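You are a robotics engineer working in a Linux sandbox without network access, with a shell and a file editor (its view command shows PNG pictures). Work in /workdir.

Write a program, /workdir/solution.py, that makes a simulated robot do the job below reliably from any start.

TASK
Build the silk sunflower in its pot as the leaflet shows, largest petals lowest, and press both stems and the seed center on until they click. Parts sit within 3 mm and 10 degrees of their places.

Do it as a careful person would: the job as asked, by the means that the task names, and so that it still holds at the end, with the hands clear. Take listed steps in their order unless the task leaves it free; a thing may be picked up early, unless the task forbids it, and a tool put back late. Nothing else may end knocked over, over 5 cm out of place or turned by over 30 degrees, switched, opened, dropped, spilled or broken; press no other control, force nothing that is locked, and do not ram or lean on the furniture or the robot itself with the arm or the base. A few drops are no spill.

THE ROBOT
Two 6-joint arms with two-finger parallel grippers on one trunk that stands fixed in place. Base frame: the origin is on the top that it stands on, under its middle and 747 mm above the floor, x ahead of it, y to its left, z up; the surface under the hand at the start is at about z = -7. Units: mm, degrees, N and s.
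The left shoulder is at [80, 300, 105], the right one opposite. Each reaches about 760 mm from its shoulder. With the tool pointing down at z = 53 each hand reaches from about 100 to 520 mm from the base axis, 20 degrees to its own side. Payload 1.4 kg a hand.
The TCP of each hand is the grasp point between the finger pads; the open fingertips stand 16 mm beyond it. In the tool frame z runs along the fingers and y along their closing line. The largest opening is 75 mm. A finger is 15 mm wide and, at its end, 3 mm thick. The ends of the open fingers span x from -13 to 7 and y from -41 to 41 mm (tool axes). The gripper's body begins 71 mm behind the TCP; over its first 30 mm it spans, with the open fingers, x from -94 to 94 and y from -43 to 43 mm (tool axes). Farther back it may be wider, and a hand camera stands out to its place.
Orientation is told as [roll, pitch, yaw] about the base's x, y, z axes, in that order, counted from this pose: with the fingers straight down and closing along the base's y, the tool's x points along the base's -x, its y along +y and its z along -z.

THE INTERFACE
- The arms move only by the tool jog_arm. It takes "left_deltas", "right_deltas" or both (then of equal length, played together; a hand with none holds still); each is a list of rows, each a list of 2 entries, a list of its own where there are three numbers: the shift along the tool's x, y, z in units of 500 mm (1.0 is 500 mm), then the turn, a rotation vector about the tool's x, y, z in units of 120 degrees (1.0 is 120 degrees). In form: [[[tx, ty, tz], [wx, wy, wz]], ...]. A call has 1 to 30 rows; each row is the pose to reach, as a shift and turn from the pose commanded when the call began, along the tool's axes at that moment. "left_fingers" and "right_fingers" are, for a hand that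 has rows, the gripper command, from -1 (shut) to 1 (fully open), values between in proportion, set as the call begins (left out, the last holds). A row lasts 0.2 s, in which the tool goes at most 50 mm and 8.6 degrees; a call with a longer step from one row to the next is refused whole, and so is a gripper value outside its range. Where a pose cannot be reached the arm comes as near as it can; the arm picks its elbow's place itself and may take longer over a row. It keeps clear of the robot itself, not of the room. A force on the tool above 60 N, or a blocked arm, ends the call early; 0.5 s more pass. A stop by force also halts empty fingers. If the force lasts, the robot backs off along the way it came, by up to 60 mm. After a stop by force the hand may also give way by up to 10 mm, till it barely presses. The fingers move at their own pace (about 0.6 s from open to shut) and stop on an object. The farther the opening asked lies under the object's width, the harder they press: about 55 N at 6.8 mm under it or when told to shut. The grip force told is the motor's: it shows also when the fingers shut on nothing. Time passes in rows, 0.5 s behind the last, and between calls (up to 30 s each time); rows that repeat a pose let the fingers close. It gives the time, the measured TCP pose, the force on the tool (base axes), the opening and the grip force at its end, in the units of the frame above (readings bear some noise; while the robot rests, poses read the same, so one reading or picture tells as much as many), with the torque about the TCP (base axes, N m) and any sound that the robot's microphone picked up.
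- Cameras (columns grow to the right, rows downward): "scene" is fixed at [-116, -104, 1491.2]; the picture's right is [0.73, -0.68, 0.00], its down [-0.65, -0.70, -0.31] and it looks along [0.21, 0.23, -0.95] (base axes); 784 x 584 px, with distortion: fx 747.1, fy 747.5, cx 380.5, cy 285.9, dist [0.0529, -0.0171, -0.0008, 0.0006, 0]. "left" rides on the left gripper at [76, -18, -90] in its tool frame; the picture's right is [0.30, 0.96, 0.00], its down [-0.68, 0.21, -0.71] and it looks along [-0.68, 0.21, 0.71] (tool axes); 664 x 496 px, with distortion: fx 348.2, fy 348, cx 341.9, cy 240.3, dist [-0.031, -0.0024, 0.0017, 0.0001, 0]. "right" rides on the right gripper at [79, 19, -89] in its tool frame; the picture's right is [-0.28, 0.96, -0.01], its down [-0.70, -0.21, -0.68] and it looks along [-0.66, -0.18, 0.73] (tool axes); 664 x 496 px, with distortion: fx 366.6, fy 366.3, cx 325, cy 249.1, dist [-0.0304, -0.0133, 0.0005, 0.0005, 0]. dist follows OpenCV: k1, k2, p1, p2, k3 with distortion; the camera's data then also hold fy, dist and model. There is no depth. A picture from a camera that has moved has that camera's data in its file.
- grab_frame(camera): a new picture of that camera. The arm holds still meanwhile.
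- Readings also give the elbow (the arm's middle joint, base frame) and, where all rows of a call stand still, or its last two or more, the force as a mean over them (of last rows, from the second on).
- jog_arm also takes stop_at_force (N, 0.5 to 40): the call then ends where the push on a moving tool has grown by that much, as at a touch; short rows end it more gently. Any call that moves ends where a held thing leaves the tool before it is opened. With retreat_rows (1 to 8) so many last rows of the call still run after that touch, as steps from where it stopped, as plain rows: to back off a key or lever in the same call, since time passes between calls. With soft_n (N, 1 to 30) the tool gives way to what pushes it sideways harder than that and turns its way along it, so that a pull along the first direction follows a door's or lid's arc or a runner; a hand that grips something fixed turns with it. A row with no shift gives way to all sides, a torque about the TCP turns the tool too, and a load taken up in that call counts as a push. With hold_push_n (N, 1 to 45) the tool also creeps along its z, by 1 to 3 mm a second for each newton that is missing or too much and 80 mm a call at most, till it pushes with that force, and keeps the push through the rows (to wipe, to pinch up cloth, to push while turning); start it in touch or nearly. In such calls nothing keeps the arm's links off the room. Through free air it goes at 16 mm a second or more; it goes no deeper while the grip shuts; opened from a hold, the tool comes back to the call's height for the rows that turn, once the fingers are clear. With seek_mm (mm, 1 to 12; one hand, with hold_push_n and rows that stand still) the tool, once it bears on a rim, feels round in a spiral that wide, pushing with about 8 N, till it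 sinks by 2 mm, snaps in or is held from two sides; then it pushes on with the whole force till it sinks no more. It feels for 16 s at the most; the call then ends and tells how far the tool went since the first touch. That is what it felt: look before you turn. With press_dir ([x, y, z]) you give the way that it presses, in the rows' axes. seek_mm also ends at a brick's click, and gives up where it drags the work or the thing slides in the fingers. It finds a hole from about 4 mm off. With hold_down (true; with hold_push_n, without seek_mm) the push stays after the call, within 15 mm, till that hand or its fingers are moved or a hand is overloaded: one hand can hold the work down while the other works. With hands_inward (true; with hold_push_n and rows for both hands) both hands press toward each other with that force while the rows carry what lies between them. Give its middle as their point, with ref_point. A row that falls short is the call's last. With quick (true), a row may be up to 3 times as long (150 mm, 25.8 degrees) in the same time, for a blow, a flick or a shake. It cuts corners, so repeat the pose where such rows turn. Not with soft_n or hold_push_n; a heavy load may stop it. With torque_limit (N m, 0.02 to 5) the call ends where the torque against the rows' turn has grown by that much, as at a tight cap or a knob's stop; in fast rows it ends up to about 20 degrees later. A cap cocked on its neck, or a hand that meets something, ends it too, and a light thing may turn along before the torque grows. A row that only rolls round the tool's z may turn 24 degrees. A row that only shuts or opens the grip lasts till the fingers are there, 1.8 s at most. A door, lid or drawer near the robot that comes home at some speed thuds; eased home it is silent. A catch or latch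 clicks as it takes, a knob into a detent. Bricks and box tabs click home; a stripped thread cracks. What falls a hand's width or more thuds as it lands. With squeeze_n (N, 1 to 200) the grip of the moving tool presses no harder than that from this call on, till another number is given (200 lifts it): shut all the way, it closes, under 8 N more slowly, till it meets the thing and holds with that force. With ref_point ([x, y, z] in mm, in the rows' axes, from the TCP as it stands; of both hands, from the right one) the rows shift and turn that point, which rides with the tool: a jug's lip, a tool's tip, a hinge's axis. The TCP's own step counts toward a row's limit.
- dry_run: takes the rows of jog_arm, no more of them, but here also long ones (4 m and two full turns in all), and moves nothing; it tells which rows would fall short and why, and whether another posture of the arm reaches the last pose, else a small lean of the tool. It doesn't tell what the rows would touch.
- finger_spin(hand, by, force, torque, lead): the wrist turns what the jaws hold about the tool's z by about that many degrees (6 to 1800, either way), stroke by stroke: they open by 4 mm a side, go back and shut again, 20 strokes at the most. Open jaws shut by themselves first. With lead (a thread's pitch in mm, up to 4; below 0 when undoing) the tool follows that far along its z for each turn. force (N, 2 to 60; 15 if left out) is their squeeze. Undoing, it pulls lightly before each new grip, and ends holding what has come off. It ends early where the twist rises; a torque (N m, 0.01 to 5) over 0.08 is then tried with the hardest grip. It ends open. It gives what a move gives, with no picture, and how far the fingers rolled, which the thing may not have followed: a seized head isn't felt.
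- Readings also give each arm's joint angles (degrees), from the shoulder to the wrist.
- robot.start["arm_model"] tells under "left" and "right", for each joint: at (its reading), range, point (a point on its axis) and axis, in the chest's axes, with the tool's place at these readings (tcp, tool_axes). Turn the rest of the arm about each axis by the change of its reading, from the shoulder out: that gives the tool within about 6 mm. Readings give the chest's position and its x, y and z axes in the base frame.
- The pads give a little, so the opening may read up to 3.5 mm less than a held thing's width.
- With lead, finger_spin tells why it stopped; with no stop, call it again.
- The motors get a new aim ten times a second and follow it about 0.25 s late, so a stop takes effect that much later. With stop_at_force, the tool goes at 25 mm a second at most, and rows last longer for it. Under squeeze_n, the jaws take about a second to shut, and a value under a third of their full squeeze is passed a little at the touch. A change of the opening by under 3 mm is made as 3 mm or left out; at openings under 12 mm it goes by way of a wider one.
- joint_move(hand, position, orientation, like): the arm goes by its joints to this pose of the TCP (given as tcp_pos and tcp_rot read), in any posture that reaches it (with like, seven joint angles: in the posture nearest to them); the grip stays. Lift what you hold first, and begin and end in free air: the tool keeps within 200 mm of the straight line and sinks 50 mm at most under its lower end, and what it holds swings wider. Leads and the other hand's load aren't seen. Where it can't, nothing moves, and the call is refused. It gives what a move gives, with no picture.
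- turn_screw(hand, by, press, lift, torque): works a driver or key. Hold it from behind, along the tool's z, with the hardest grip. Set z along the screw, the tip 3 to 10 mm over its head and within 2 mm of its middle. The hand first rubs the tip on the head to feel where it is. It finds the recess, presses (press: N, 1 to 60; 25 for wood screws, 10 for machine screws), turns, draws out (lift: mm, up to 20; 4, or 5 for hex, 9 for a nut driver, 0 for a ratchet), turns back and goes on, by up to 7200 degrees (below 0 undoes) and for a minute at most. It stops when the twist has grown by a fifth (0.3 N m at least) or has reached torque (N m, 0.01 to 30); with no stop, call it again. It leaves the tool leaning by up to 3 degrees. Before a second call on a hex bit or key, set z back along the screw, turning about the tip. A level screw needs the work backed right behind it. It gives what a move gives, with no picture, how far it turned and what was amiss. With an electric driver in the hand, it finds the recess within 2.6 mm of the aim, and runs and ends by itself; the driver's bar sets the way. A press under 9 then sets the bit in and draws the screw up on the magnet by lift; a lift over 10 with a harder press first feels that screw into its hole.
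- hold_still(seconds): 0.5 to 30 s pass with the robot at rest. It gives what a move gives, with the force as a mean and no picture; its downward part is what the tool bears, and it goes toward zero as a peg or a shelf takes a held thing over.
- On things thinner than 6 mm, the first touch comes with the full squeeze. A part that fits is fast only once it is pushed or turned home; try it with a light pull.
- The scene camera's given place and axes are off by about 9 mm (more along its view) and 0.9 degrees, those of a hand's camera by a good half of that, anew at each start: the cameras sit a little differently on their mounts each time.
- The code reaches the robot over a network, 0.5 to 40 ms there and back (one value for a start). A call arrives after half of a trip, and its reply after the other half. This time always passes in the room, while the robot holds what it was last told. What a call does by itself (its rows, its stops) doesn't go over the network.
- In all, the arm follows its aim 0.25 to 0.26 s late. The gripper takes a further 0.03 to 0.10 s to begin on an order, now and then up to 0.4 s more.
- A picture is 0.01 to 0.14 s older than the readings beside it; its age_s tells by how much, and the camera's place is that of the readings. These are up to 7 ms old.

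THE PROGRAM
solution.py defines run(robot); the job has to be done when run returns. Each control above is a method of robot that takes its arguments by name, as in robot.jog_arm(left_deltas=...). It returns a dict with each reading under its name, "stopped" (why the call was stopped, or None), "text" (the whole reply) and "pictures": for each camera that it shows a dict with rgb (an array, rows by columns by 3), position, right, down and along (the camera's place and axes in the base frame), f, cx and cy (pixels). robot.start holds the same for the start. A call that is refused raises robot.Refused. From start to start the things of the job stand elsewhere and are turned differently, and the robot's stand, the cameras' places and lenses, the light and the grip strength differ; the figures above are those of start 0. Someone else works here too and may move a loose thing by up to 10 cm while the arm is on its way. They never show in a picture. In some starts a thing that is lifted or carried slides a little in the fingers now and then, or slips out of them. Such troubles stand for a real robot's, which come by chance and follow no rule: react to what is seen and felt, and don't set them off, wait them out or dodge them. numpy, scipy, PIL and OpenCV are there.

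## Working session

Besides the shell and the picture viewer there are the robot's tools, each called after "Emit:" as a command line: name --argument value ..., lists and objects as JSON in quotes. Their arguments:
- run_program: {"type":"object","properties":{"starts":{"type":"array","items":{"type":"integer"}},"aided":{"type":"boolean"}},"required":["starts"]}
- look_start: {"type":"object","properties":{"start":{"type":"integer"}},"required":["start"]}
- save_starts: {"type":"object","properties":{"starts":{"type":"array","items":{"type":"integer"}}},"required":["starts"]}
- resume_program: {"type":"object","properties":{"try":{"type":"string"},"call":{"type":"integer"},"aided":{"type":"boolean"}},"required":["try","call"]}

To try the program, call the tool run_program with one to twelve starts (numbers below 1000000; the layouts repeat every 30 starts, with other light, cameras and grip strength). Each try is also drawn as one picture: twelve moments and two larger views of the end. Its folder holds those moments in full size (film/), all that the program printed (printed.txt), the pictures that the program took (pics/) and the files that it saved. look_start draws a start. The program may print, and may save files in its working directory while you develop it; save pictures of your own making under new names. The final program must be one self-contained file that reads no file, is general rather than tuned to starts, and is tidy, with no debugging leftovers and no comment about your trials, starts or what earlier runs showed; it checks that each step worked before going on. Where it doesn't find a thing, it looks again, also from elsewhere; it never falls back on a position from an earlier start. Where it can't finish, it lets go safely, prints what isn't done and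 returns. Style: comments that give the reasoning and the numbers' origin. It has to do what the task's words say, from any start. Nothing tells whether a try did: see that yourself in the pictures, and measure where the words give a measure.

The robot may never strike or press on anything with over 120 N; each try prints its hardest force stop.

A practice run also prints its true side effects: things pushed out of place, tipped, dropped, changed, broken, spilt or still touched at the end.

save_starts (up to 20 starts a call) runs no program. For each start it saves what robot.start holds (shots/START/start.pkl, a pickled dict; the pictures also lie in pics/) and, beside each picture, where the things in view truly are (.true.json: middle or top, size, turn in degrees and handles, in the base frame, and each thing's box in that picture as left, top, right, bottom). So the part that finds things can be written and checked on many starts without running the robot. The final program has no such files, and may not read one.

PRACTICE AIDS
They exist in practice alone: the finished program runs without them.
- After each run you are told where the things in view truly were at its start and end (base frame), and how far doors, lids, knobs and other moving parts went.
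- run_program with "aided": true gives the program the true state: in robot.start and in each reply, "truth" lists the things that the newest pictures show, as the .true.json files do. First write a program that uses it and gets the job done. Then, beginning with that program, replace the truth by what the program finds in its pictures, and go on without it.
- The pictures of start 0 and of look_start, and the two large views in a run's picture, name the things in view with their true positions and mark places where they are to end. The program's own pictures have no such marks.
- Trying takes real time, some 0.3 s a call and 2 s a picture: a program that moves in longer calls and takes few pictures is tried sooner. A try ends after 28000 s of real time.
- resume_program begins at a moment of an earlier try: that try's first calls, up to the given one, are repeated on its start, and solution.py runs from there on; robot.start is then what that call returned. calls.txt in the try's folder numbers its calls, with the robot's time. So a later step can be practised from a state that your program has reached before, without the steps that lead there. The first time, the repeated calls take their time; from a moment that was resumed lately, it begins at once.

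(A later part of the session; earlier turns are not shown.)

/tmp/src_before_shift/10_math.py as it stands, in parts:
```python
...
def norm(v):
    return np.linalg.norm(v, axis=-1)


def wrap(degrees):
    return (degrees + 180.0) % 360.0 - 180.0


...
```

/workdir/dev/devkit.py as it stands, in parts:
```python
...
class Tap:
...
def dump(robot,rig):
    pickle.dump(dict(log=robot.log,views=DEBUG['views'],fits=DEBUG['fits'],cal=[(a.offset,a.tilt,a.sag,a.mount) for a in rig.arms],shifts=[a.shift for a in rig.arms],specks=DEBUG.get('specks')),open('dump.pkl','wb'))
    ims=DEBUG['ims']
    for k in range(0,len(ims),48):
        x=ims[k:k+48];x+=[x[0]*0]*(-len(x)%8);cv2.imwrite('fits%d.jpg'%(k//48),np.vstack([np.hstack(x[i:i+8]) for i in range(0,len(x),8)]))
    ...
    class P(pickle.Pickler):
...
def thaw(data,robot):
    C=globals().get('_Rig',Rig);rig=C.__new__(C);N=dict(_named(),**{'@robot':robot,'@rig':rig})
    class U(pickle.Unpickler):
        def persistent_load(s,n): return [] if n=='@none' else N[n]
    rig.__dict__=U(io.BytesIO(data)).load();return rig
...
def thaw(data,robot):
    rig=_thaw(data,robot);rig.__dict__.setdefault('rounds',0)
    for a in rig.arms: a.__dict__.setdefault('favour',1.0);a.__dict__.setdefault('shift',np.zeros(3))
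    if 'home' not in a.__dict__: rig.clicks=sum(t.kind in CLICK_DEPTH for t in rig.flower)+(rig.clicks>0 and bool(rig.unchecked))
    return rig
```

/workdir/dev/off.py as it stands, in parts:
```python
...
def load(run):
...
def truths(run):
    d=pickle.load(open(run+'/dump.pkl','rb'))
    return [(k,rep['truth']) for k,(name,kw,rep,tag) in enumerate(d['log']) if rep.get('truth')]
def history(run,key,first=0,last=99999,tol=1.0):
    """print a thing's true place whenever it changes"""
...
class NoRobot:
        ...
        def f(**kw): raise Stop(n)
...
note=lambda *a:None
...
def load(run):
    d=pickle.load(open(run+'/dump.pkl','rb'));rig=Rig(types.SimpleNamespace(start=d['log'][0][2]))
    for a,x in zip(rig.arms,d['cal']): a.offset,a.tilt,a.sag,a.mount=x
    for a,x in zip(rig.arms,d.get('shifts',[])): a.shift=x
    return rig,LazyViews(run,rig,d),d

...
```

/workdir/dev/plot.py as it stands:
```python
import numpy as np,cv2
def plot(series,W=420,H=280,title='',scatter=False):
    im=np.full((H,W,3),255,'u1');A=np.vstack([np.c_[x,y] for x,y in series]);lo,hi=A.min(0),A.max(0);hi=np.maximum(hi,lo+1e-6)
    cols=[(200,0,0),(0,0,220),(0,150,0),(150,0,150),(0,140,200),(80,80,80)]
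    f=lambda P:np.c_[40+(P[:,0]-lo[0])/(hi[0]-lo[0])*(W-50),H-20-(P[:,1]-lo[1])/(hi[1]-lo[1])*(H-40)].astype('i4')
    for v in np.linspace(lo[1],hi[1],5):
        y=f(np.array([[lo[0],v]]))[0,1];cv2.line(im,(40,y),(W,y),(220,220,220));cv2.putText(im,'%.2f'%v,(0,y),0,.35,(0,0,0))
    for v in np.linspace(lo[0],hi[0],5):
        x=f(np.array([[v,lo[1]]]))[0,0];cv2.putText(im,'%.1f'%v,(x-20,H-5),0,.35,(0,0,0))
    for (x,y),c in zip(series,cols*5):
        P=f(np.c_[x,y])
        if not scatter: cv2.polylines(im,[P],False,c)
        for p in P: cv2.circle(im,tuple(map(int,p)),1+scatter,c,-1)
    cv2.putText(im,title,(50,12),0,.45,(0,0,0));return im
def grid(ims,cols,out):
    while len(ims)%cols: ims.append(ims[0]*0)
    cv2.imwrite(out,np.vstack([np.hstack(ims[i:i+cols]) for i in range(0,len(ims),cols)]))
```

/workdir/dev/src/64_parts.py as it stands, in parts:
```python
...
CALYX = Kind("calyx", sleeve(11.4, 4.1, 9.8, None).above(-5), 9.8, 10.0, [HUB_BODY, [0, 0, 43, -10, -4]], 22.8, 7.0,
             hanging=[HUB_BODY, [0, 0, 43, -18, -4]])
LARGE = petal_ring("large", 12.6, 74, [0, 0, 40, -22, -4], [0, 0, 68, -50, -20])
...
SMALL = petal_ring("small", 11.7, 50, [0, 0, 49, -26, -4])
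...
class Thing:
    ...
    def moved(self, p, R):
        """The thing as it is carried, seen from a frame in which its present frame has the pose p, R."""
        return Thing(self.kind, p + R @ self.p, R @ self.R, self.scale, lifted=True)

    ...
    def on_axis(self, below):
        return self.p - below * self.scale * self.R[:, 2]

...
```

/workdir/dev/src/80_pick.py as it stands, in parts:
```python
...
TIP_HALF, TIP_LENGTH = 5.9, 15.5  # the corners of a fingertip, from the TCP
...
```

View /workdir/viz/a.jpg

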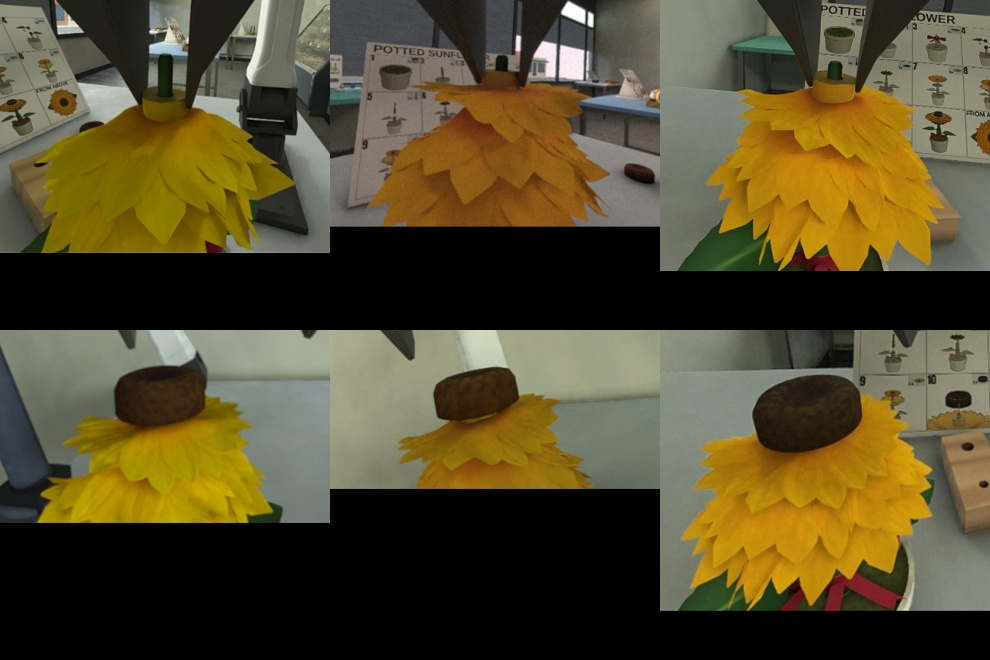

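```bash
cd /workdir && grep -v "spot v\|fit#" runs/039_start75/notes.txt | sed -n '/^bow [lr]/,/The bow is on/p' | cut -c1-120; echo; grep -v "spot v\|fit#" runs/039_start69/notes.txt | sed -n '/^leaf [lr]/,/The calyx is on/p' | cut -c1-120; cat > /tmp/a.py <<'EOF'
exec(open('/workdir/dev/off.py').read())
def yawhist(run,key,first=0,last=9999):
    old=None
    for k,T in truths(run):
        for t in T:
            if key in t['name'] and first<=k<=last and t['centre'][2]>60:
                if old is None or abs(wrap(t['yaw']-old))>3: print((k,int(t['centre'][2]),int(t['yaw'])),end=' ');old=t['yaw']
    print()
for r in ('039_start75','037_start65','037_start68'): yawhist('runs/'+r,'bow')
history('runs/039_start69','planter',0,2000,2.5)
EOF
python3 /tmp/a.py; for r in 037_start65 037_start68; do grep -v "spot v\|fit#" runs/$r/notes.txt | sed -n '/^bow [lr]/,/askew/p' | cut -c1-120; done
```

```text
bow right score 1.7 lean -24 yaw 62
@218
   entered (0, 0) [-0.2  0.1 -5.4] 238
   entered (0, 0) [ 0.5 -0.4 -5. ] 252
   down [-0.1  0.3  0.2] [-0.8 -0.7  2.2] clicks 1 268
@272
bow: -0.1 mm high, 46 degrees askew, leans 2 276
The bow is turned by 46 degrees.
@278
bow: 0.4 mm high, 46 degrees askew, leans 0 283
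The bow is turned by 46 degrees.
   down [ 0.1 -0.5  0.3] [ 0.6 -1.8  7.6] clicks 1 313
@316
bow: 0.6 mm high, 1 degrees askew, leans 1 320
The bow is on.

leaf right score 5.1 lean 45 yaw 363
The leaf has slid in the fingers.
@309
The leaf has slid in the fingers.
   entered (0, 0) [ 0.5  1.  -7.9] 345
   entered (0, 0) [-0.1 -0.3 -4.4] 368
   down [0.7 1.9 0.3] [1.8 3.8 4. ] clicks 1 402
@406
leaf: 1.2 mm high, 0 degrees askew, leans 5 410
The leaf is on.
@410
leaf left score 6.3 lean 20 yaw -158
@437
   entered (0, 0) [ 0.3  0.  -4.5] 462
   entered (0, 0) [-0.2  0.1 -4.9] 472
   down [ 1.1 -0.4  0.9] [ 1.3 -0.6  6.9] clicks 1 489
@493
leaf: 3.5 mm high, 1 degrees askew, leans 7 497
The leaf is on.
@497
upper stem left score 6.9 lean 30 yaw 320
@534
   entered (0, 0) [ 0.2 -0.  -5.1] 560
   [573] ['heard: snap']
   down [ 0.9 -0.2 -0.5] [ 0.8 -0.9  4.5] clicks 2 573
@576
upper stem: 0.0 mm high, 0 degrees askew, leans 0 580
The upper stem is on.
@580
calyx left score 7.0 lean 30 yaw 10
Trouble: the calyx is not where it was 603
@603
calyx left score 7.0 lean 30 yaw 10
@638
   entered (0, 0) [-0.7  0.8 -6.6] 660
   down [ 0.2  0.2 -0.5] [1.6 0.2 1.5] clicks 2 677
@681
calyx: -0.4 mm high, 0 degrees askew, leans 2 685
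The calyx is on.
(219, 130, -122) (221, 178, 132) (222, 164, 124) (271, 82, 167) (296, 82, 159) (297, 82, 151) (298, 82, 143) (299, 82, 136) (300, 82, 128) (301, 82, 120) 
(202, 132, 79) (204, 158, -21) (265, 80, 13) (283, 79, 5) (284, 79, -3) (285, 79, -11) (286, 79, -19) 
(223, 86, -141) (224, 129, -42) (226, 344, -172) (227, 170, -160) (276, 82, 171) (297, 82, 179) (298, 82, -174) (299, 82, -168) (300, 81, -161) (308, 82, 168) 
0 weighted cream [299.0, 207.0, 32.0] [100.0, 100.0, 66.0] -121.0 [-2.0, 65.0]
263 weighted cream [302.0, 206.0, 32.0] [100.0, 100.0, 66.0] -121.0 [-2.0, 65.0]
673 weighted cream [305.0, 208.0, 32.0] [100.0, 100.0, 66.0] -121.0 [-2.0, 65.0]
680 weighted cream [307.0, 213.0, 32.0] [100.0, 100.0, 66.0] -121.0 [-2.0, 65.0]
824 weighted cream [310.0, 213.0, 32.0] [100.0, 100.0, 66.0] -120.0 [-2.0, 65.0]
914 weighted cream [313.0, 212.0, 32.0] [100.0, 100.0, 66.0] -121.0 [-2.0, 65.0]
923 weighted cream [316.0, 212.0, 32.0] [100.0, 100.0, 66.0] -121.0 [-2.0, 65.0]
bow left score 2.5 lean 45 yaw 365
@201
   entered (0, 0) [-0.2 -0.4 -4.5] 217
   entered (0, 0) [ 0.3 -0.3 -4.7] 227
   down [1.8 0.4 0.3] [1.4 0.4 8.6] clicks 0 262
@266
bow: 0.3 mm high, 31 degrees askew, leans 1 270
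bow right score 6.6 lean 25 yaw 262
@222
   entered (0, 0) [ 0.3 -0.6 -5.7] 245
   entered (0, 0) [ 0.9  0.7 -5.6] 258
   down [ 0.1 -0.1  0.1] [2.6 1.9 2.3] clicks 0 273
@277
bow: 0.1 mm high, 27 degrees askew, leans 1 281
```

```bash
cd /workdir && ls -d runs/0[23]* | sed 's/.*\///; s/_.*//' | uniq -c | awk '{printf "%s:%s ",$2,$1}'; echo; grep -H "slipped\|not on the flower\|Giving up\|left the tool" runs/02[5-9]*/notes.txt runs/03*/notes.txt | cut -c6-150 | uniq -c
```

```text
020:2 021:4 022:1 023:1 024:1 025:6 026:1 027:1 028:8 029:8 030:10 031:12 033:1 034:1 035:1 036:12 037:10 038:1 039:10 
      1 025_start2/notes.txt:   [581] ['heard: thud', 'stopped in row 4 (left hand): the held thing left the tool; the commanded pose is now the measured
      1 025_start2/notes.txt:Trouble: the left arm fell short (stopped in row 4 (left hand): the held thing left the tool; the commanded pose is now the 
      1 025_start2/notes.txt:The calyx has slipped out of the fingers.
      1 025_start2/notes.txt:Giving up: the calyx cannot be put on.
      1 025_start24/notes.txt:Giving up: the small petal ring cannot be put on.
      1 025_start3/notes.txt:Trouble: the leaf is not on the flower 480
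      1 025_start3/notes.txt:Giving up: not found: leaf.
      1 028_start13/notes.txt:Giving up: the lower stem cannot be put on.
      1 028_start20/notes.txt:   [318] ['stopped in row 7 (left hand): the held thing left the tool; the commanded pose is now the measured one']
      1 028_start20/notes.txt:Trouble: the left arm fell short (stopped in row 7 (left hand): the held thing left the tool; the commanded pose is now the
      1 028_start20/notes.txt:The leaf has slipped out of the fingers.
      1 028_start20/notes.txt:Giving up: the leaf cannot be put on.
      1 028_start24/notes.txt:Giving up: the lower stem cannot be put on.
      1 028_start26/notes.txt:Giving up: the bow cannot be put on.
      1 028_start3/notes.txt:Giving up: the leaf cannot be put on.
      1 028_start5/notes.txt:Giving up: the bow cannot be put on.
      1 029_start20/notes.txt:Giving up: the large petal ring cannot be put on.
      1 029_start24/notes.txt:Giving up: the seed center cannot be put on.
      1 030_start1/notes.txt:   [207] ['stopped in row 6 (right hand): the held thing left the tool; the commanded pose is now the measured one']
      1 030_start1/notes.txt:Trouble: the right arm fell short (stopped in row 6 (right hand): the held thing left the tool; the commanded pose is now th
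      1 030_start1/notes.txt:The bow has slipped out of the fingers.
      1 030_start14/notes.txt:Giving up: the lower stem cannot be put on.
      1 030_start2/notes.txt:   [829] ['stopped in row 1 (left hand): the held thing left the tool; the commanded pose is now the measured one']
      1 030_start2/notes.txt:The middle petal ring has slipped out of the fingers.
      1 030_start2/notes.txt:Giving up: the middle petal ring cannot be put on.
      1 030_start20/notes.txt:   [581] ['stopped in row 20 (left hand): the held thing left the tool; the commanded pose is now the measured one']
      1 030_start20/notes.txt:Trouble: the left arm fell short (stopped in row 20 (left hand): the held thing left the tool; the commanded pose is now th
      1 030_start20/notes.txt:The calyx has slipped out of the fingers.
      1 030_start20/notes.txt:Giving up: the calyx cannot be put on.
      1 031_start29/notes.txt:   [760] ['stopped in row 30 (left hand): the held thing left the tool; the commanded pose is now the measured one']
      1 031_start29/notes.txt:Trouble: the left arm fell short (stopped in row 30 (left hand): the held thing left the tool; the commanded pose is now th
      1 031_start29/notes.txt:The calyx has slipped out of the fingers.
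      1 031_start29/notes.txt:Giving up: the calyx cannot be put on.
      1 031_start36/notes.txt:   [1245] ['stopped in row 5 (right hand): the held thing left the tool; the commanded pose is now the measured one']
      1 031_start36/notes.txt:Trouble: the right arm fell short (stopped in row 5 (right hand): the held thing left the tool; the commanded pose is now t
      1 031_start36/notes.txt:The upper stem has slipped out of the fingers.
      1 031_start36/notes.txt:Giving up: the upper stem cannot be put on.
      1 031_start39/notes.txt:Giving up: not found: .
      1 031_start41/notes.txt:Giving up: not found: seed center.
      1 031_start50/notes.txt:Giving up: the seed center cannot be put on.
      1 031_start56/notes.txt:   [641] ['stopped in row 5 (left hand): the held thing left the tool; the commanded pose is now the measured one']
      1 031_start56/notes.txt:Trouble: the left arm fell short (stopped in row 5 (left hand): the held thing left the tool; the commanded pose is now the
      1 031_start56/notes.txt:The calyx has slipped out of the fingers.
      1 031_start56/notes.txt:Giving up: not found: calyx.
      1 036_start63/notes.txt:Giving up: the large petal ring cannot be put on.
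      1 037_start64/notes.txt:Giving up: the calyx cannot be put on.
      1 037_start67/notes.txt:Giving up: the seed center cannot be put on.
```

```bash
cd /workdir && cat dev/src/62_edges.py dev/src/66_spot.py
```

```text
# ---------------------------------------------------------------------------------------------
# Measuring: a model's edges are drawn into the pictures and moved until they lie on real edges.
# ---------------------------------------------------------------------------------------------
# How much a colour looks like a kind of surface. Only differences across an edge are used, so
# the cameras' colour casts do not matter.
def green(c):
    return (2 * c[..., 1] - c[..., 0] - c[..., 2]) / (c.sum(-1) + 30) * 2


def pure_green(c):
    return (c[..., 1] - c[..., 0]) / (c.sum(-1) + 30) * 4


def red(c):
    return (c[..., 0] - c[..., 1]) / (c.sum(-1) + 30) * 2


def dark(c):
    return -np.log(c.sum(-1) + 30)


class Edges:
    """Points on a model's edges, with a direction that points outward in the picture.

    `tint` tells what the inner side should look like; None stands for any change of colour.
    """

    def __init__(self, points, tangents, outward, tint):
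        self.points, self.tangents, self.outward, self.tint = points, tangents, outward, tint

    def keep(self, chosen):
        return Edges(self.points[chosen], self.tangents[chosen], self.outward[chosen], self.tint)

    def drawn(self, view, p, R):
        """Pixels and their outward normals."""
        points = p + self.points @ R.T
        pixels = view.pixels(points)
        normals = unit(view.pixels(points + 0.2 * self.tangents @ R.T) - pixels)[:, ::-1] * [1, -1]
        side = ((view.pixels(points + 0.2 * self.outward @ R.T) - pixels) * normals).sum(1, keepdims=True)
        return pixels, normals * np.where(side < 0, -1, 1)


def colours_at(view, pixels):
    flat = pixels.reshape(len(pixels), -1, 2).astype(np.float32)
    return cv2.remap(view.smooth, flat, None, cv2.INTER_LINEAR,
                     borderMode=cv2.BORDER_REPLICATE).reshape(pixels.shape[:-1] + (3,))


def edge_strength(view, pixels, normals, tint):
    """From 0 to 1: how clear an edge of the right kind runs through these pixels."""
    inner, before, behind, outer = (colours_at(view, pixels + k * normals) for k in (-2.0, -0.8, 0.8, 2.0))
    step = norm(before - behind) / np.sqrt(before.mean(-1) + behind.mean(-1) + 30)
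    strength = step / (step + 1.0)
    if tint is not None:
        strength = strength * np.clip((tint(inner) - tint(outer)) / 0.08, 0, 1)
    return strength * view.inside(pixels, 3)


def best_shift(view, drawn, reach):
    """The shift of the whole drawing (pixels) that puts most of it on edges."""
    best = np.zeros(2)
    for spacing, count in ((2.0, int(reach / 2) + 1), (0.7, 3)):
        steps = np.arange(-count, count + 1) * spacing
        shifts = best + np.stack(np.meshgrid(steps, steps), -1).reshape(-1, 2)
        score = sum(edge_strength(view, pixels[::2, None] + shifts, normals[::2, None], tint).sum(0)
                    for pixels, normals, tint in drawn)
        best = shifts[np.argmax(score * (1 - 0.1 * (norm(shifts) / reach) ** 2))]
    return best


def nearest_edges(view, pixels, normals, tint, reach):
    """For each point: the way along its normal to the edge (pixels), and that edge's strength."""
    steps = np.arange(-reach - 0.5, reach + 0.6, 0.5)
    spots = pixels[:, None] + steps[:, None] * normals[:, None]
    along = normals[:, None, ::-1] * [1, -1]
    strength = np.mean([edge_strength(view, spots + k * along, normals[:, None], tint) for k in (-1, 0, 1)], 0)
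    peaks = strength[:, 1:-1] * (strength[:, 1:-1] >= np.maximum(strength[:, :-2], strength[:, 2:]))
    peak = (peaks * (1 - 0.3 * (steps[1:-1] / reach) ** 2)).argmax(1)
    a, b, c = (strength[np.arange(len(peak)), peak + k] for k in range(3))
    fine = np.clip(0.5 * (a - c) / np.minimum(a - 2 * b + c, -1e-6), -1, 1)
    return steps[peak + 1] + 0.5 * fine, peaks[np.arange(len(peak)), peak]


class Fit:
    """Where a model was found: place, axes and size, and the share and number of its edge points seen."""

    def __init__(self, p, R, scale, shares=(0.0,), hits=0):
        self.p, self.R, self.scale, self.shares, self.hits = p, R, scale, shares, hits
        self.share = min(shares)


def fit_model(model, views, p, R, scale, spread, search=0.0, slack=0.35, about=None):
    """Fit a model's pose to all views at once.

    `spread` is how far the guess may be off: three shifts (mm), three turns about its own axes
    (degrees), and the scale. `about` gives another pivot for the turns and other axes for the shifts.
    `search` (mm) first slides the drawing over each picture.
    `slack` (mm) is how far each picture may be off on its own, for the play in the gears.
    """
    pivot, axes = about or (p, np.eye(3))

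    def pose(x):
        turned = R @ turn(x[3:6])
        return pivot + axes @ x[:3] + turned @ R.T @ (p - pivot), turned * (scale + x[6])

    # Behind the pose come, for each view: its shift, and how much blur swells or shrinks things.
    zooms = [view.zoom(p) for view in views]
    slacks = [slack * zoom * (1 if view.steady else 5) + 1e-3 for view, zoom in zip(views, zooms)]
    spreads = np.r_[np.maximum(spread, 1e-4), np.ravel([[each, each, 0.3, 0.3] for each in slacks])]
    x = np.zeros(len(spreads))
    for reach in (4.0, 3.0, 2.0, 2.0, 1.5):
        rows, misfits, weights, shares, hits = [], [], [], [], 0
        here = pose(x)
        for k, view in enumerate(views):
            groups = [edges.keep(view.shows(here[0] + edges.points @ here[1].T))
                      for edges in model.edges(np.linalg.solve(here[1], view.place - here[0]))]
            groups = [edges for edges in groups if len(edges.points)]
            drawn = [(*edges.drawn(view, *here), edges.tint) for edges in groups]
            own = slice(7 + 4 * k, 11 + 4 * k)
            shift = best_shift(view, drawn, search * zooms[k]) if search and drawn else x[own][:2]
            seen = []
            for edges, (pixels, normals, tint) in zip(groups, drawn):
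                way, strength = nearest_edges(view, pixels + shift, normals, tint, reach)
                slope = np.zeros((len(way), len(x)))
                for i in range(7):
                    nudged = pose(x + 1e-3 * np.eye(len(x))[i])
                    slope[:, i] = ((view.pixels(nudged[0] + edges.points @ nudged[1].T) - pixels) * normals).sum(1) * 1e3
                slope[:, own] = np.c_[normals, np.tile([tint is dark, tint is not dark], (len(way), 1))]
                misfit = way + normals @ shift - slope[:, own] @ x[own]
                rows.append(slope)
                misfits.append(misfit)
                weights.append(np.clip((strength - 0.15) / 0.35, 0, 1))
                seen.append((strength > 0.25) & (np.abs(misfit) < 0.9))
            shares.append(sum(map(np.sum, seen)) / max(sum(map(len, seen)), 30))
            hits += sum(map(np.sum, seen))
        if not rows:
            return Fit(p, R, scale)
        slope, misfit, weight = np.vstack(rows), np.concatenate(misfits), np.concatenate(weights)
        change, tolerance = np.zeros(len(x)), np.geomspace(30 if search else reach, 0.35 * reach, 6)
        for limit in tolerance:
            # Neighbouring points share their errors, so each counts as good to about a pixel.
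            w = weight / (1 + ((misfit - slope @ change) / limit) ** 2) ** 2
            normal = slope.T @ (w[:, None] * slope) + np.diag(spreads ** -2.0)
            change = np.linalg.solve(normal, slope.T @ (w * misfit) - x / spreads ** 2)
        x, search = x + change, 0.0
    DEBUG.update(fitx=x)
    return Fit(pose(x)[0], R @ turn(x[3:6]), scale + x[6], shares, hits)


class Round:
    """A turned part: its profile as (radius, height) from the middle of its top, downward."""

    def __init__(self, profile, tint, rims=(), lowest=-np.inf, spacing=1.0):
        self.profile, self.tint, self.spacing = np.array(profile, float), tint, spacing
        self.rims = rims  # circles on its top: radius, height, tint of the inner side, arc (degrees)
        self.lowest = lowest  # the outline is not looked for below this height

    def above(self, lowest):
        return Round(self.profile, self.tint, self.rims, max(lowest, self.lowest), self.spacing)

    def covers(self, eye, points):
        """Whether the lines from the eye through the points meet the part."""
        tall = np.diff(self.profile[:, 1]) < 0
        (r0, z0), (r1, z1) = self.profile[:-1][tall].T, self.profile[1:][tall].T
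        rays = points - eye
        run = rays[:, None, :2] / np.where(np.abs(rays[:, 2]) < 1e-3, 1e-3, rays[:, 2])[:, None, None]
        start, change = eye[:2] + run * (z0 - eye[2])[:, None], run * (z1 - z0)[:, None]
        a, b = (change ** 2).sum(2) - (r1 - r0) ** 2, (start * change).sum(2) - r0 * (r1 - r0)
        c, u = (start ** 2).sum(2) - r0 ** 2, np.clip(-b / np.maximum(a, 1e-9), 0, 1)
        return (np.minimum(np.minimum(c, a + 2 * b + c), (a * u + 2 * b) * u + c) < 0).any(1)

    def circle(self, eye, radius, z, arc=(0, 180)):
        angles = np.linspace(-180, 180, max(int(6.3 * radius / self.spacing), 30), endpoint=False)
        angles = angles[(np.abs(angles) >= arc[0]) & (np.abs(angles) <= arc[1])] + bearing_of(eye)
        return radius * level(angles) + z * UP, level(angles + 90), level(angles)

    def edges(self, eye):
        parts = [self.circle(eye, r, z)[:2] for r, z in self.profile]
        for (r0, z0), (r1, z1) in zip(self.profile, self.profile[1:]):
            if z0 - z1 > 3:
                cosine = (r0 + (r1 - r0) * (eye[2] - z0) / (z1 - z0)) / max(norm(eye[:2]), 1e-3)
                shares = np.linspace(0, 1, int((z0 - z1) / self.spacing) + 2)[1:-1, None]
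                for sign in (1, -1) if abs(cosine) < 1 else ():
                    out = level(bearing_of(eye) + sign * np.degrees(np.arccos(cosine)))
                    top, bottom = r0 * out + z0 * UP, r1 * out + z1 * UP
                    parts.append((top + shares * (bottom - top), np.tile(unit(bottom - top), (len(shares), 1))))
        points, tangents = (np.vstack(column) for column in zip(*parts))
        across = unit(np.cross(tangents, points - eye))
        one, other = self.covers(eye, points + 0.1 * across), self.covers(eye, points - 0.1 * across)
        outline = Edges(points, tangents, np.where(one[:, None], -across, across), self.tint)
        return ([outline.keep((one != other) & (points[:, 2] > self.lowest))]
                + [Edges(*self.circle(eye, r, z, arc), tint) for r, z, tint, arc in self.rims if eye[2] > z + 5])


# ---------------------------------------------------------------------------------------------
# Spotting: a picture is laid flat on the table, and each part's outline is tried on its colour.
# ---------------------------------------------------------------------------------------------
CELL, FINE = 10.0, 2.5  # mm; what is hidden is worked out on the coarse map, shapes on the fine one
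MAP = np.stack(np.meshgrid(np.arange(-150, 801, CELL), np.arange(-1000, 1001, CELL), [0.0], indexing="ij"), -1)[:, :, 0]


def disc(radius, x=0.0):
    return x, 0, x, 0, radius


# For each colour: hue and saturation (with the table as grey), the heights between which it is
# seen, the overlap that a true match has, and the outlines of the things of that colour as
# strokes: from x, y to x, y, and half the width.
COLOURS = [((56, 88), (0.28, 0.85), (63.5,), 0.89, {POT: (disc(45.5),)}),
           ((12, 46), (0.22, 0.72), (3.0, 32.0), 0.72, {BLOCK: tuple((-48, y, 48, y, 14.5) for y in (-14, 0, 14))}),
           ((-28, 46), (0.27, 0.85), (2.0, 14.0), 0.92, {SEED: (disc(24.5),)}),
           ((28, 58), (0.72, 1.0), (4.0,), 0.94, {LARGE: (disc(67),), MIDDLE: (disc(56.5),), SMALL: (disc(45.5),)}),
           ((-28, 11), (0.36, 1.0), (7.0,), 0.62,
            {BOW: (disc(14), (-36, 0, 36, 0, 11), (0, 0, 20, -34, 6), (0, 0, -20, -34, 6))}),
           ((88, 155), (0.26, 1.0), (7.0,), 0.82,
            {CALYX: (disc(38),), LEAF: (disc(13), (0, 0, 85, 0, 6), disc(26, 47), disc(19, 62), disc(12, 74))})]
LOOK_ALIKE = {kind: set(kinds) for kinds in [STEMS] + [colour[-1] for colour in COLOURS] for kind in kinds}


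def grey_of(views):
    """The colour that a camera gives the grey table: the brighter half of what lies between the arms."""
    cells = MAP[25:55:2, 70:131:2].reshape(-1, 3)
    pixels = [view.pixels(cells[view.shows(cells)]).round().astype(int) for view in views]
    colours = np.vstack([cv2.blur(view.rgb, (3, 3))[at[:, 1], at[:, 0]] for view, at in zip(views, pixels)])
    return np.median(colours[colours.min(1) >= np.median(colours.min(1))], 0)


def has_colour(colours, grey, kind):
    """Whether a picture's colours are those of a kind of part."""
    (first, last), (pale, full) = next(colour[:2] for colour in COLOURS if kind in colour[-1])
    hue, saturation, _ = cv2.split(cv2.cvtColor(colours / np.float32(grey), cv2.COLOR_RGB2HSV))
    return ((hue - first) % 360 < last - first) & (saturation > pale) & (saturation <= full)


def in_sight(eye, points, solids):
    """Whether no solid stands between the eye and points on the table; flat things do not count."""
    sight = (eye - points)[..., None, :]
    passing = points[..., None, :] + np.minimum(np.arange(0.0, 480, 16), norm(sight))[..., None] * unit(sight)
    return np.all((distance_to(solids, passing) > 7) | (passing[..., 2] < points[..., None, 2] + 26), -1)


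def finer(coarse):
    return cv2.resize(coarse.astype(np.float32), None, fx=CELL / FINE, fy=CELL / FINE)


def colour_map(view, mask, heights, solids):
    """Fine maps of where the colour is, and of where it could have been seen."""
    on, seen = 1.0, 1.0
    for z in heights:
        points = MAP + z * UP
        pixels, shown = view.pixels(points), view.shows(points) & (unit(view.place - points)[..., 2] > 0.2)
        coloured = cv2.remap(mask, finer(pixels), None, cv2.INTER_LINEAR) > 0.5
        near = shown & ndimage.maximum_filter(coloured[2::4, 2::4], 13)
        for cells in np.array_split(np.argwhere(near), near.sum() // 1000 + 1):
            shown[tuple(cells.T)] = in_sight(view.place, points[tuple(cells.T)], solids)
        on, seen = on * coloured, seen * (finer(shown) > 0.99)
    # Closing fills the gaps between the sepals, in the bow's loops and behind the stems.
    on = cv2.morphologyEx(np.float32(on * seen), cv2.MORPH_CLOSE, cv2.getStructuringElement(cv2.MORPH_ELLIPSE, (5, 5)))
    return np.float32(on * seen), np.float32(seen)


@lru_cache(maxsize=1000)
def stencils(strokes, facing, scale):
    """An outline's inside and a band round it, on the fine map, with the origin in the middle."""
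    strokes = np.array(strokes, float) * scale
    steps = np.arange(-44, 45) * FINE
    points = np.stack(np.meshgrid(steps, steps, indexing="ij"), -1) @ turn([0, 0, facing])[:2, :2]
    start, run = strokes[:, :2], strokes[:, 2:4] - strokes[:, :2]
    off = points[:, :, None] - start
    along = np.clip((off * run).sum(-1) / ((run ** 2).sum(1) + 1e-9), 0, 1)
    out = (norm(off - along[..., None] * run) - strokes[:, 4]).min(-1)
    return np.float32(out <= 0), np.float32((out > 0) & (out < 14))


def matches(on, seen, strokes, scale):
    """The best places of one outline on a piece of the map: cell, facing, overlap, share in sight."""
    facings = np.arange(0.0, 360, 6) if len(strokes) > 1 else np.zeros(1)
    overlaps, wholes = [], []
    for facing in facings:
        inside, band = stencils(strokes, facing, scale)
        hit, spill, shown, around = (cv2.filter2D(a, -1, b, borderType=cv2.BORDER_CONSTANT)
                                     for a in (on, seen) for b in (inside, band))
        overlaps.append(hit / (0.3 * inside.sum() + 0.7 * shown + spill))
        wholes.append((shown + around) / (inside.sum() + band.sum()))
    overlap, turned = np.max(overlaps, 0), np.argmax(overlaps, 0)
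    return [(np.array([i, j]), facings[turned[i, j]], overlap[i, j], wholes[turned[i, j]][i, j])
            for i, j in np.argwhere((overlap > 0.35) & (overlap == ndimage.maximum_filter(overlap, 15)))]


class Sighting:
    """A thing in one picture: its overlap against a true match's, and the share of it in sight."""

    def __init__(self, thing, score, whole):
        self.thing, self.score, self.whole = thing, score, whole


def spot(view, grey, table, scale, solids):
    """What a picture seems to show, the best match first."""
    found = []
    for _, _, heights, usual, outlines in COLOURS:
        mask = np.float32(has_colour(view.smooth, grey, next(iter(outlines))))
        on, seen = colour_map(view, mask, table + scale * np.array(heights), solids)
        for patch in ndimage.find_objects(ndimage.label(cv2.blur(on, (15, 15)) > 0.25)[0]):
            window = tuple(slice(max(s.start - 24, 0), s.stop + 24) for s in patch)
            for kind, strokes in outlines.items():
                for cell, facing, overlap, whole in matches(on[window], seen[window], strokes, scale):
                    place = MAP[0, 0, :2] + FINE * (cell + [s.start for s in window] + 0.5) - CELL / 2
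                    thing = Thing(kind, at_height(place, table + scale * kind.tall), turn([0, 0, facing]), scale)
                    found.append(Sighting(thing, overlap / usual, whole))
    kept = []  # outlines compete for a place
    for match in sorted(found, key=lambda match: -match.score):
        if match.score > 0.6 and all(norm(match.thing.middle - other.thing.middle) > 55 for other in kept):
            kept.append(match)
    return kept
```

```bash
cd /workdir && cat > /tmp/a.py <<'EOF'
exec(open('/workdir/dev/off.py').read())
for r,n,key in (('025_start2',581,'calyx'),('028_start20',318,'silk'),('030_start1',207,'bow'),('030_start2',829,'middle'),('030_start20',581,'calyx'),('031_start29',760,'calyx'),('031_start36',1245,'upper'),('031_start56',641,'calyx')):
    d=pickle.load(open('runs/'+r+'/dump.pkl','rb'));L=d['log'];a='left' if 'left_deltas' in L[n][1] else 'right'
    g=max(k for k in range(n) if L[k][1].get(a+'_fingers')==-1 and 'squeeze_n' in L[k][1])
    print(r,key,'grip at',g,'squeeze',L[g][1]['squeeze_n'])
    ks=[k for k in range(g,n+2) if L[k][0]=='jog_arm'];ks=ks if len(ks)<7 else ks[:2]+ks[-4:]
    for k in ks:
        rep=L[k][2];T=[t for t in rep.get('truth',[]) if key in t['name']];p=np.array(rep[a+'_tcp_pos']);t=min(T,key=lambda t:norm(t['centre']-p),default=None)
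        print('   ',k,'t %.1f'%(rep['t']-L[g][2]['t']),p.astype(int),'w',rep[a+'_gripper_width'],'f',rep[a+'_grasp_force'],t and (np.array(t['centre'],int),t['tilt']))
EOF
python3 /tmp/a.py | sed 's/array(//; s/),/ /'
```

```text
025_start2 calyx grip at 571 squeeze 30.0
    571 t 0.0 [597 419  12] w 22.0 f 30.2 ([601, 418,  -5]  0)
    572 t 1.9 [598 419  52] w 22.0 f 30.1 ([602, 419,  33]  0)
    577 t 14.7 [170 -19 199] w 22.0 f 29.0 ([178, -21, 175]  5)
    579 t 20.9 [227  44 253] w 22.0 f 29.0 ([233,  44, 232]  4)
    581 t 23.0 [229  59 300] w 0.0 f 25.8 ([ 100, -112,    5]  11)
    582 t 24.9 [229  58 300] w 0.0 f 25.9 ([ 100, -112,    5]  11)
028_start20 silk grip at 317 squeeze 30.0
    317 t 0.0 [378 -80  19] w 22.0 f 26.5 ([356, -47,   1]  0)
    318 t 2.8 [377 -78  43] w 0.0 f 5.7 ([358, -42,   1]  0)
    319 t 4.8 [377 -77  43] w 0.0 f 6.1 ([358, -42,   1]  0)
030_start1 bow grip at 206 squeeze 30.0
    206 t 0.0 [333  64  21] w 22.1 f 26.9 ([327,  42,  -1]  0)
    207 t 2.2 [332  63  53] w 0.0 f 1.7 ([319,  38,  -1]  0)
    208 t 4.2 [332  63  53] w 0.0 f 0.8 ([319,  38,  -1]  0)
030_start2 middle grip at 803 squeeze 30.0
    803 t 0.0 [ 36 126  20] w 23.2 f 30.2 ([ 35, 129,  -3]  1)
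    804 t 1.9 [ 37 128  67] w 23.2 f 30.1 ([ 35, 130,  28]  1)
    827 t 24.3 [224  44 234] w 23.2 f 30.7 ([229,  41, 195]  2)
    828 t 25.0 [224  43 233] w 23.2 f 30.7 ([228,  42, 194]  5)
    829 t 26.6 [225  41 235] w 7.6 f 34.5 ([228,  43, 200]  58)
    830 t 28.1 [225  41 235] w 7.2 f 32.5 ([227,  43, 197]  58)
030_start20 calyx grip at 575 squeeze 30.0
    575 t 0.0 [643 457  17] w 22.0 f 26.8 ([650, 456,  -3]  0)
    576 t 1.9 [641 456  37] w 22.0 f 26.7 ([647, 455,  15]  1)
    578 t 8.7 [287 125 252] w 22.0 f 27.1 ([292, 124, 233]  19)
    579 t 10.6 [208 119 183] w 22.0 f 26.7 ([212, 124, 158]  11)
    581 t 16.0 [189 196 259] w 0.0 f 6.8 ([388, 180,  -3]  180)
    582 t 17.9 [188 196 259] w 0.0 f 7.4 None
031_start29 calyx grip at 563 squeeze 30.0
    563 t 0.0 [573 229   7] w 22.0 f 26.9 ([582, 227,  -4]  0)
    564 t 1.7 [571 230  29] w 22.0 f 26.7 ([579, 227,  16]  1)
    757 t 167.7 [338 120 231] w 22.0 f 27.0 ([346, 105, 228]  8)
    758 t 172.1 [370 179 181] w 22.0 f 27.0 ([376, 173, 164]  18)
    760 t 179.4 [343  47 190] w 0.0 f 0.1 ([346,  15,  31]  1)
    761 t 181.3 [343  47 190] w 0.0 f 0.0 ([346,  15,  31]  1)
031_start36 upper grip at 1162 squeeze 200.0
    1162 t 0.0 [243  55  63] w 6.6 f 60.3 ([249,  53,  45]  0)
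    1163 t 0.7 [243  55  63] w 6.6 f 60.0 ([249,  53,  45]  0)
    1243 t 76.4 [152 147 186] w 6.6 f 59.5 ([157, 148, 164]  0)
    1244 t 78.8 [150 130 216] w 6.6 f 60.0 ([153, 131, 193]  4)
    1245 t 80.8 [137 120 310] w 0.0 f 45.6 ([154, 111, 164]  0)
    1246 t 82.7 [137 120 310] w 0.0 f 46.3 ([154, 111, 164]  0)
031_start56 calyx grip at 634 squeeze 30.0
    634 t 0.0 [562  26  11] w 21.6 f 28.6 ([564,  18,   0]  0)
    635 t 1.7 [560  28  29] w 21.6 f 28.7 ([561,  19,  16]  1)
    637 t 8.3 [187 -70 227] w 21.3 f 26.4 ([179, -84, 205]  5)
    639 t 11.4 [128 -95 248] w 21.3 f 26.8 ([ 118, -111,  227]  1)
    641 t 13.3 [129 -99 238] w 0.0 f 0.1 ([ 101, -185,   59]  166)
    642 t 15.2 [128 -99 238] w 0.0 f 0.1 ([  99, -187,   52]  164)
```

```bash
cd /workdir && cat dev/depths.py | head -20; cat > /tmp/a.py <<'EOF'
exec(open('/workdir/dev/off.py').read())
out={}
for run in sorted(glob.glob('runs/03[679]*')):
    if not os.path.exists(run+'/snaps.pkl'): continue
    S=pickle.load(open(run+'/snaps.pkl','rb'))
    for k in S:
        R=thaw(S[k],NoRobot())
        for a in R.arms:
            if a.held is not None and a.tries==0:
                h=a.held;P=np.array([h.on_axis(z) for z in np.arange(0,h.kind.length,.1)]);ins=(P[:,2]<15.5)&(P[:,0]<6.8-.06*P[:,2])&(-.8*P[:,0]+.6*P[:,2]<14)
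                lean=np.degrees(np.arctan2(-h.R[0,2],-h.R[2,2]))
                out.setdefault(h.kind.name,[]).append((ins.sum()/10,lean,run[5:8]+run[-3:]))
for n,v in out.items():
    v.sort();print(n,'median %.1f'%np.median([x[0] for x in v]),' '.join('%.1f@%.0f(%s)'%x for x in v[:6]))
EOF
python3 /tmp/a.py
```

```text
"""how deep the pads reach at the part's axis, for each pick"""
exec(open('/workdir/dev/off.py').read())
rows=[]
for run in sorted(sum((glob.glob('runs/%s*'%a) for a in sys.argv[1:]),[])):
    if not os.path.exists(run+'/snaps.pkl'): continue
    S=pickle.load(open(run+'/snaps.pkl','rb'));rig,V,d=load(run);was=False
    for c in sorted(S):
        r=thaw(S[c],NoRobot());a=[a for a in r.arms if a.held is not None]
        if a and not was and a[0].held.kind in (CALYX,*RINGS,BOW):
            h=a[0].held;v=V.at(c,c)
            if v:
                v=v[0];p,R=v.tool;part=h.moved(p,R);f=fit_model(part.model,[v],part.p,part.R,part.scale,[6,6,6,.4,.4,0,0],3.)
                def geo(hp):
                    lean=np.degrees(np.arctan2(-h.R[0,2],-h.R[2,2]));corner=np.array([TIP_HALF*np.sign(lean),0,TIP_LENGTH]);up=h.R[:,2];ahead=np.cross([0,1,0],up)
                    return lean,(hp-corner)@up,(hp-corner)@ahead
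                rows.append((h.kind.name[:5],run[6:].replace('start',''),c,*geo(h.p),*geo(R.T@(f.p-p))[1:],f.share,a[0].width-h.kind.width*h.scale))
        was=bool(a)
for r in sorted(rows,key=lambda r:(r[0],r[3])):
    if r[0]=='calyx' or r[4]<4 or r[6]<3.5: print('%s %s %d lean %.0f  depth %.1f ahead %.1f | by size %.1f %.1f (%.2f) dw %.1f'%r)
lower stem median 58.3 56.2@15(036t41) 56.3@15(037t79) 56.7@21(036t63) 56.9@20(036t36) 57.2@15(039t61) 57.3@14(036t73)
bow median 6.1 4.8@20(037t64) 4.9@30(037t85) 4.9@35(037t63) 5.2@41(039t76) 5.4@14(037t67) 5.4@51(036t81)
leaf median 11.3 9.4@25(036t62) 9.5@31(039t76) 9.8@20(037t64) 9.9@15(039t61) 9.9@30(036t62) 10.0@19(036t70)
upper stem median 50.5 48.9@35(039t66) 49.0@39(037t63) 49.3@19(037t67) 49.6@25(039t64) 49.7@39(036t63) 49.8@29(037t68)
calyx median 6.1 3.9@32(036t29) 4.2@47(037t68) 5.1@31(037t65) 5.5@25(039t67) 5.6@11(037t64) 5.6@11(037t64)
large petal ring median 7.6 5.9@35(036t73) 6.4@30(037t67) 6.7@35(039t61) 6.8@30(036t81) 6.9@34(039t76) 7.1@35(039t74)
middle petal ring median 7.4 6.3@29(039t76) 6.3@45(037t63) 6.4@35(037t88) 6.5@35(039t75) 6.6@30(036t70) 6.9@31(036t73)
small petal ring median 7.4 4.1@42(039t39) 5.5@30(036t70) 5.5@39(039t67) 5.7@25(036t41) 5.7@30(039t64) 6.1@35(039t74)
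seed center median 14.4 12.7@36(037t85) 13.1@30(039t64) 13.4@30(036t81) 13.4@46(037t63) 13.7@30(039t39) 13.8@30(039t76)
```

```bash
cd /workdir && cat > /tmp/a.py <<'EOF'
exec(open('/workdir/dev/off.py').read())
def geo(h):
    lean=np.degrees(np.arctan2(-h.R[0,2],-h.R[2,2]));corner=np.array([TIP_HALF*np.sign(lean),0,TIP_LENGTH]);up=h.R[:,2];ahead=np.cross([0,1,0],up)
    return lean,(h.p-corner)@up,(h.p-corner)@ahead
rows={}
for run in sorted(glob.glob('runs/03[679]*')):
    if not os.path.exists(run+'/snaps.pkl'): continue
    S=pickle.load(open(run+'/snaps.pkl','rb'));rig,V,d=load(run);L=d['log'];seen=set()
    for k in S:
        R=thaw(S[k],NoRobot())
        for i,a in enumerate(R.arms):
            if a.held is not None and a.tries==0 and a.held.kind in (CALYX,SMALL,LARGE):
                g=max(j for j in range(k) if L[j][1].get(a.name+'_fingers')==-1 and 'squeeze_n' in L[j][1])
                if g in seen: continue
                seen.add(g);b=rig.arms[i];o=[]
                for j in (g-3,g-2,g-1,g):
                    rig.note(L[j][2]);p,Rt=b.pose;o.append((geo(a.source.moved(-Rt.T@p,Rt.T)),b.force[2]))
                rows.setdefault(a.held.kind.name,[]).append((norm(a.source.middle-a.foot),*o[2][0],o[2][1],*o[3][0][1:],*geo(a.held)))
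for n,r in rows.items():
    r=np.array(sorted(r));print(n,'dist lean | depth ahead Fz | closed depth ahead | seen lean depth ahead')
    if n=='calyx': print(r.round(1)[::2])
    for h in np.array_split(r,3): print('  mean',h.mean(0).round(1))
EOF
python3 /tmp/a.py
```

```text
calyx dist lean | depth ahead Fz | closed depth ahead | seen lean depth ahead
[[213.5  25.1   9.7  -0.9   1.9   9.7  -1.   25.1   7.    1.4]
 [358.9  30.3   9.7  -0.6   1.1   9.8  -3.4  31.1   7.7  -1.8]
 [402.4  35.    9.7  -2.7   4.3   9.6  -3.6  35.3   6.8  -0.3]
 [417.7  30.2   7.4   1.2   2.    7.8   1.3  30.1   7.6   1.1]
 [438.6  30.9   7.3  -1.8   3.5   7.1  -2.2  30.9   6.3   0.7]
 [441.1  35.4  10.   -2.5   2.1  10.   -2.8  35.4   7.2  -0.3]
 [451.8  25.1  10.5   0.4   1.7  11.   -1.4  25.3   7.6   1.4]
 [473.9  30.6   6.9   1.7   1.4   7.    0.2  30.9   7.4   0.3]
 [489.5  30.5   9.7  -1.9   1.6  10.7  -4.2  31.2   7.6  -1.1]
 [498.8  30.3   6.3   1.6   0.9   6.3   1.6  30.2   6.5   1.6]
 [510.8  30.2  10.1  -1.1   2.   10.3  -1.4  23.6   6.8   1.8]
 [517.8  30.9   7.1  -0.3   4.2   7.   -0.6  30.7   7.1  -0.6]
 [545.4  29.7  11.   -1.1   2.1  11.2  -2.8  30.1   8.2   0.3]
 [570.3  45.4   9.9  -0.    4.   10.   -3.2  46.6   6.8  -2.9]
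 [577.8  35.6   9.7  -2.5   1.6   9.2  -3.3  35.8   6.6  -0.3]
 [602.1  39.9   9.9  -2.2   1.6   9.8  -2.3  39.9   6.5   0.3]]
  mean [389.1  33.    9.2  -1.    2.2   9.2  -1.6  33.1   7.    0.2]
  mean [482.8  29.5   8.4   0.4   1.7   8.6  -0.6  29.    7.    0.8]
  mean [560.1  36.    9.2  -1.4   2.4   9.1  -2.1  36.1   6.8  -0.4]
large petal ring dist lean | depth ahead Fz | closed depth ahead | seen lean depth ahead
  mean [193.4  35.1   9.3  -0.6   1.8  10.   -0.7  35.3   8.1   0.9]
  mean [292.9  34.    9.4  -0.4   1.6  10.5  -0.2  34.    8.8   1.9]
  mean [465.7  35.6   9.6   0.1   1.2  10.3   0.1  35.7   8.6   1.5]
small petal ring dist lean | depth ahead Fz | closed depth ahead | seen lean depth ahead
  mean [303.3  34.3   9.6   0.5   1.5  10.5   0.4  34.2   8.4   1.5]
  mean [475.7  30.9   9.   -0.5   1.7  10.4  -0.8  31.    8.6   1.1]
  mean [592.2  40.    8.7  -0.1   1.   10.   -0.9  40.3   8.    0.3]
```

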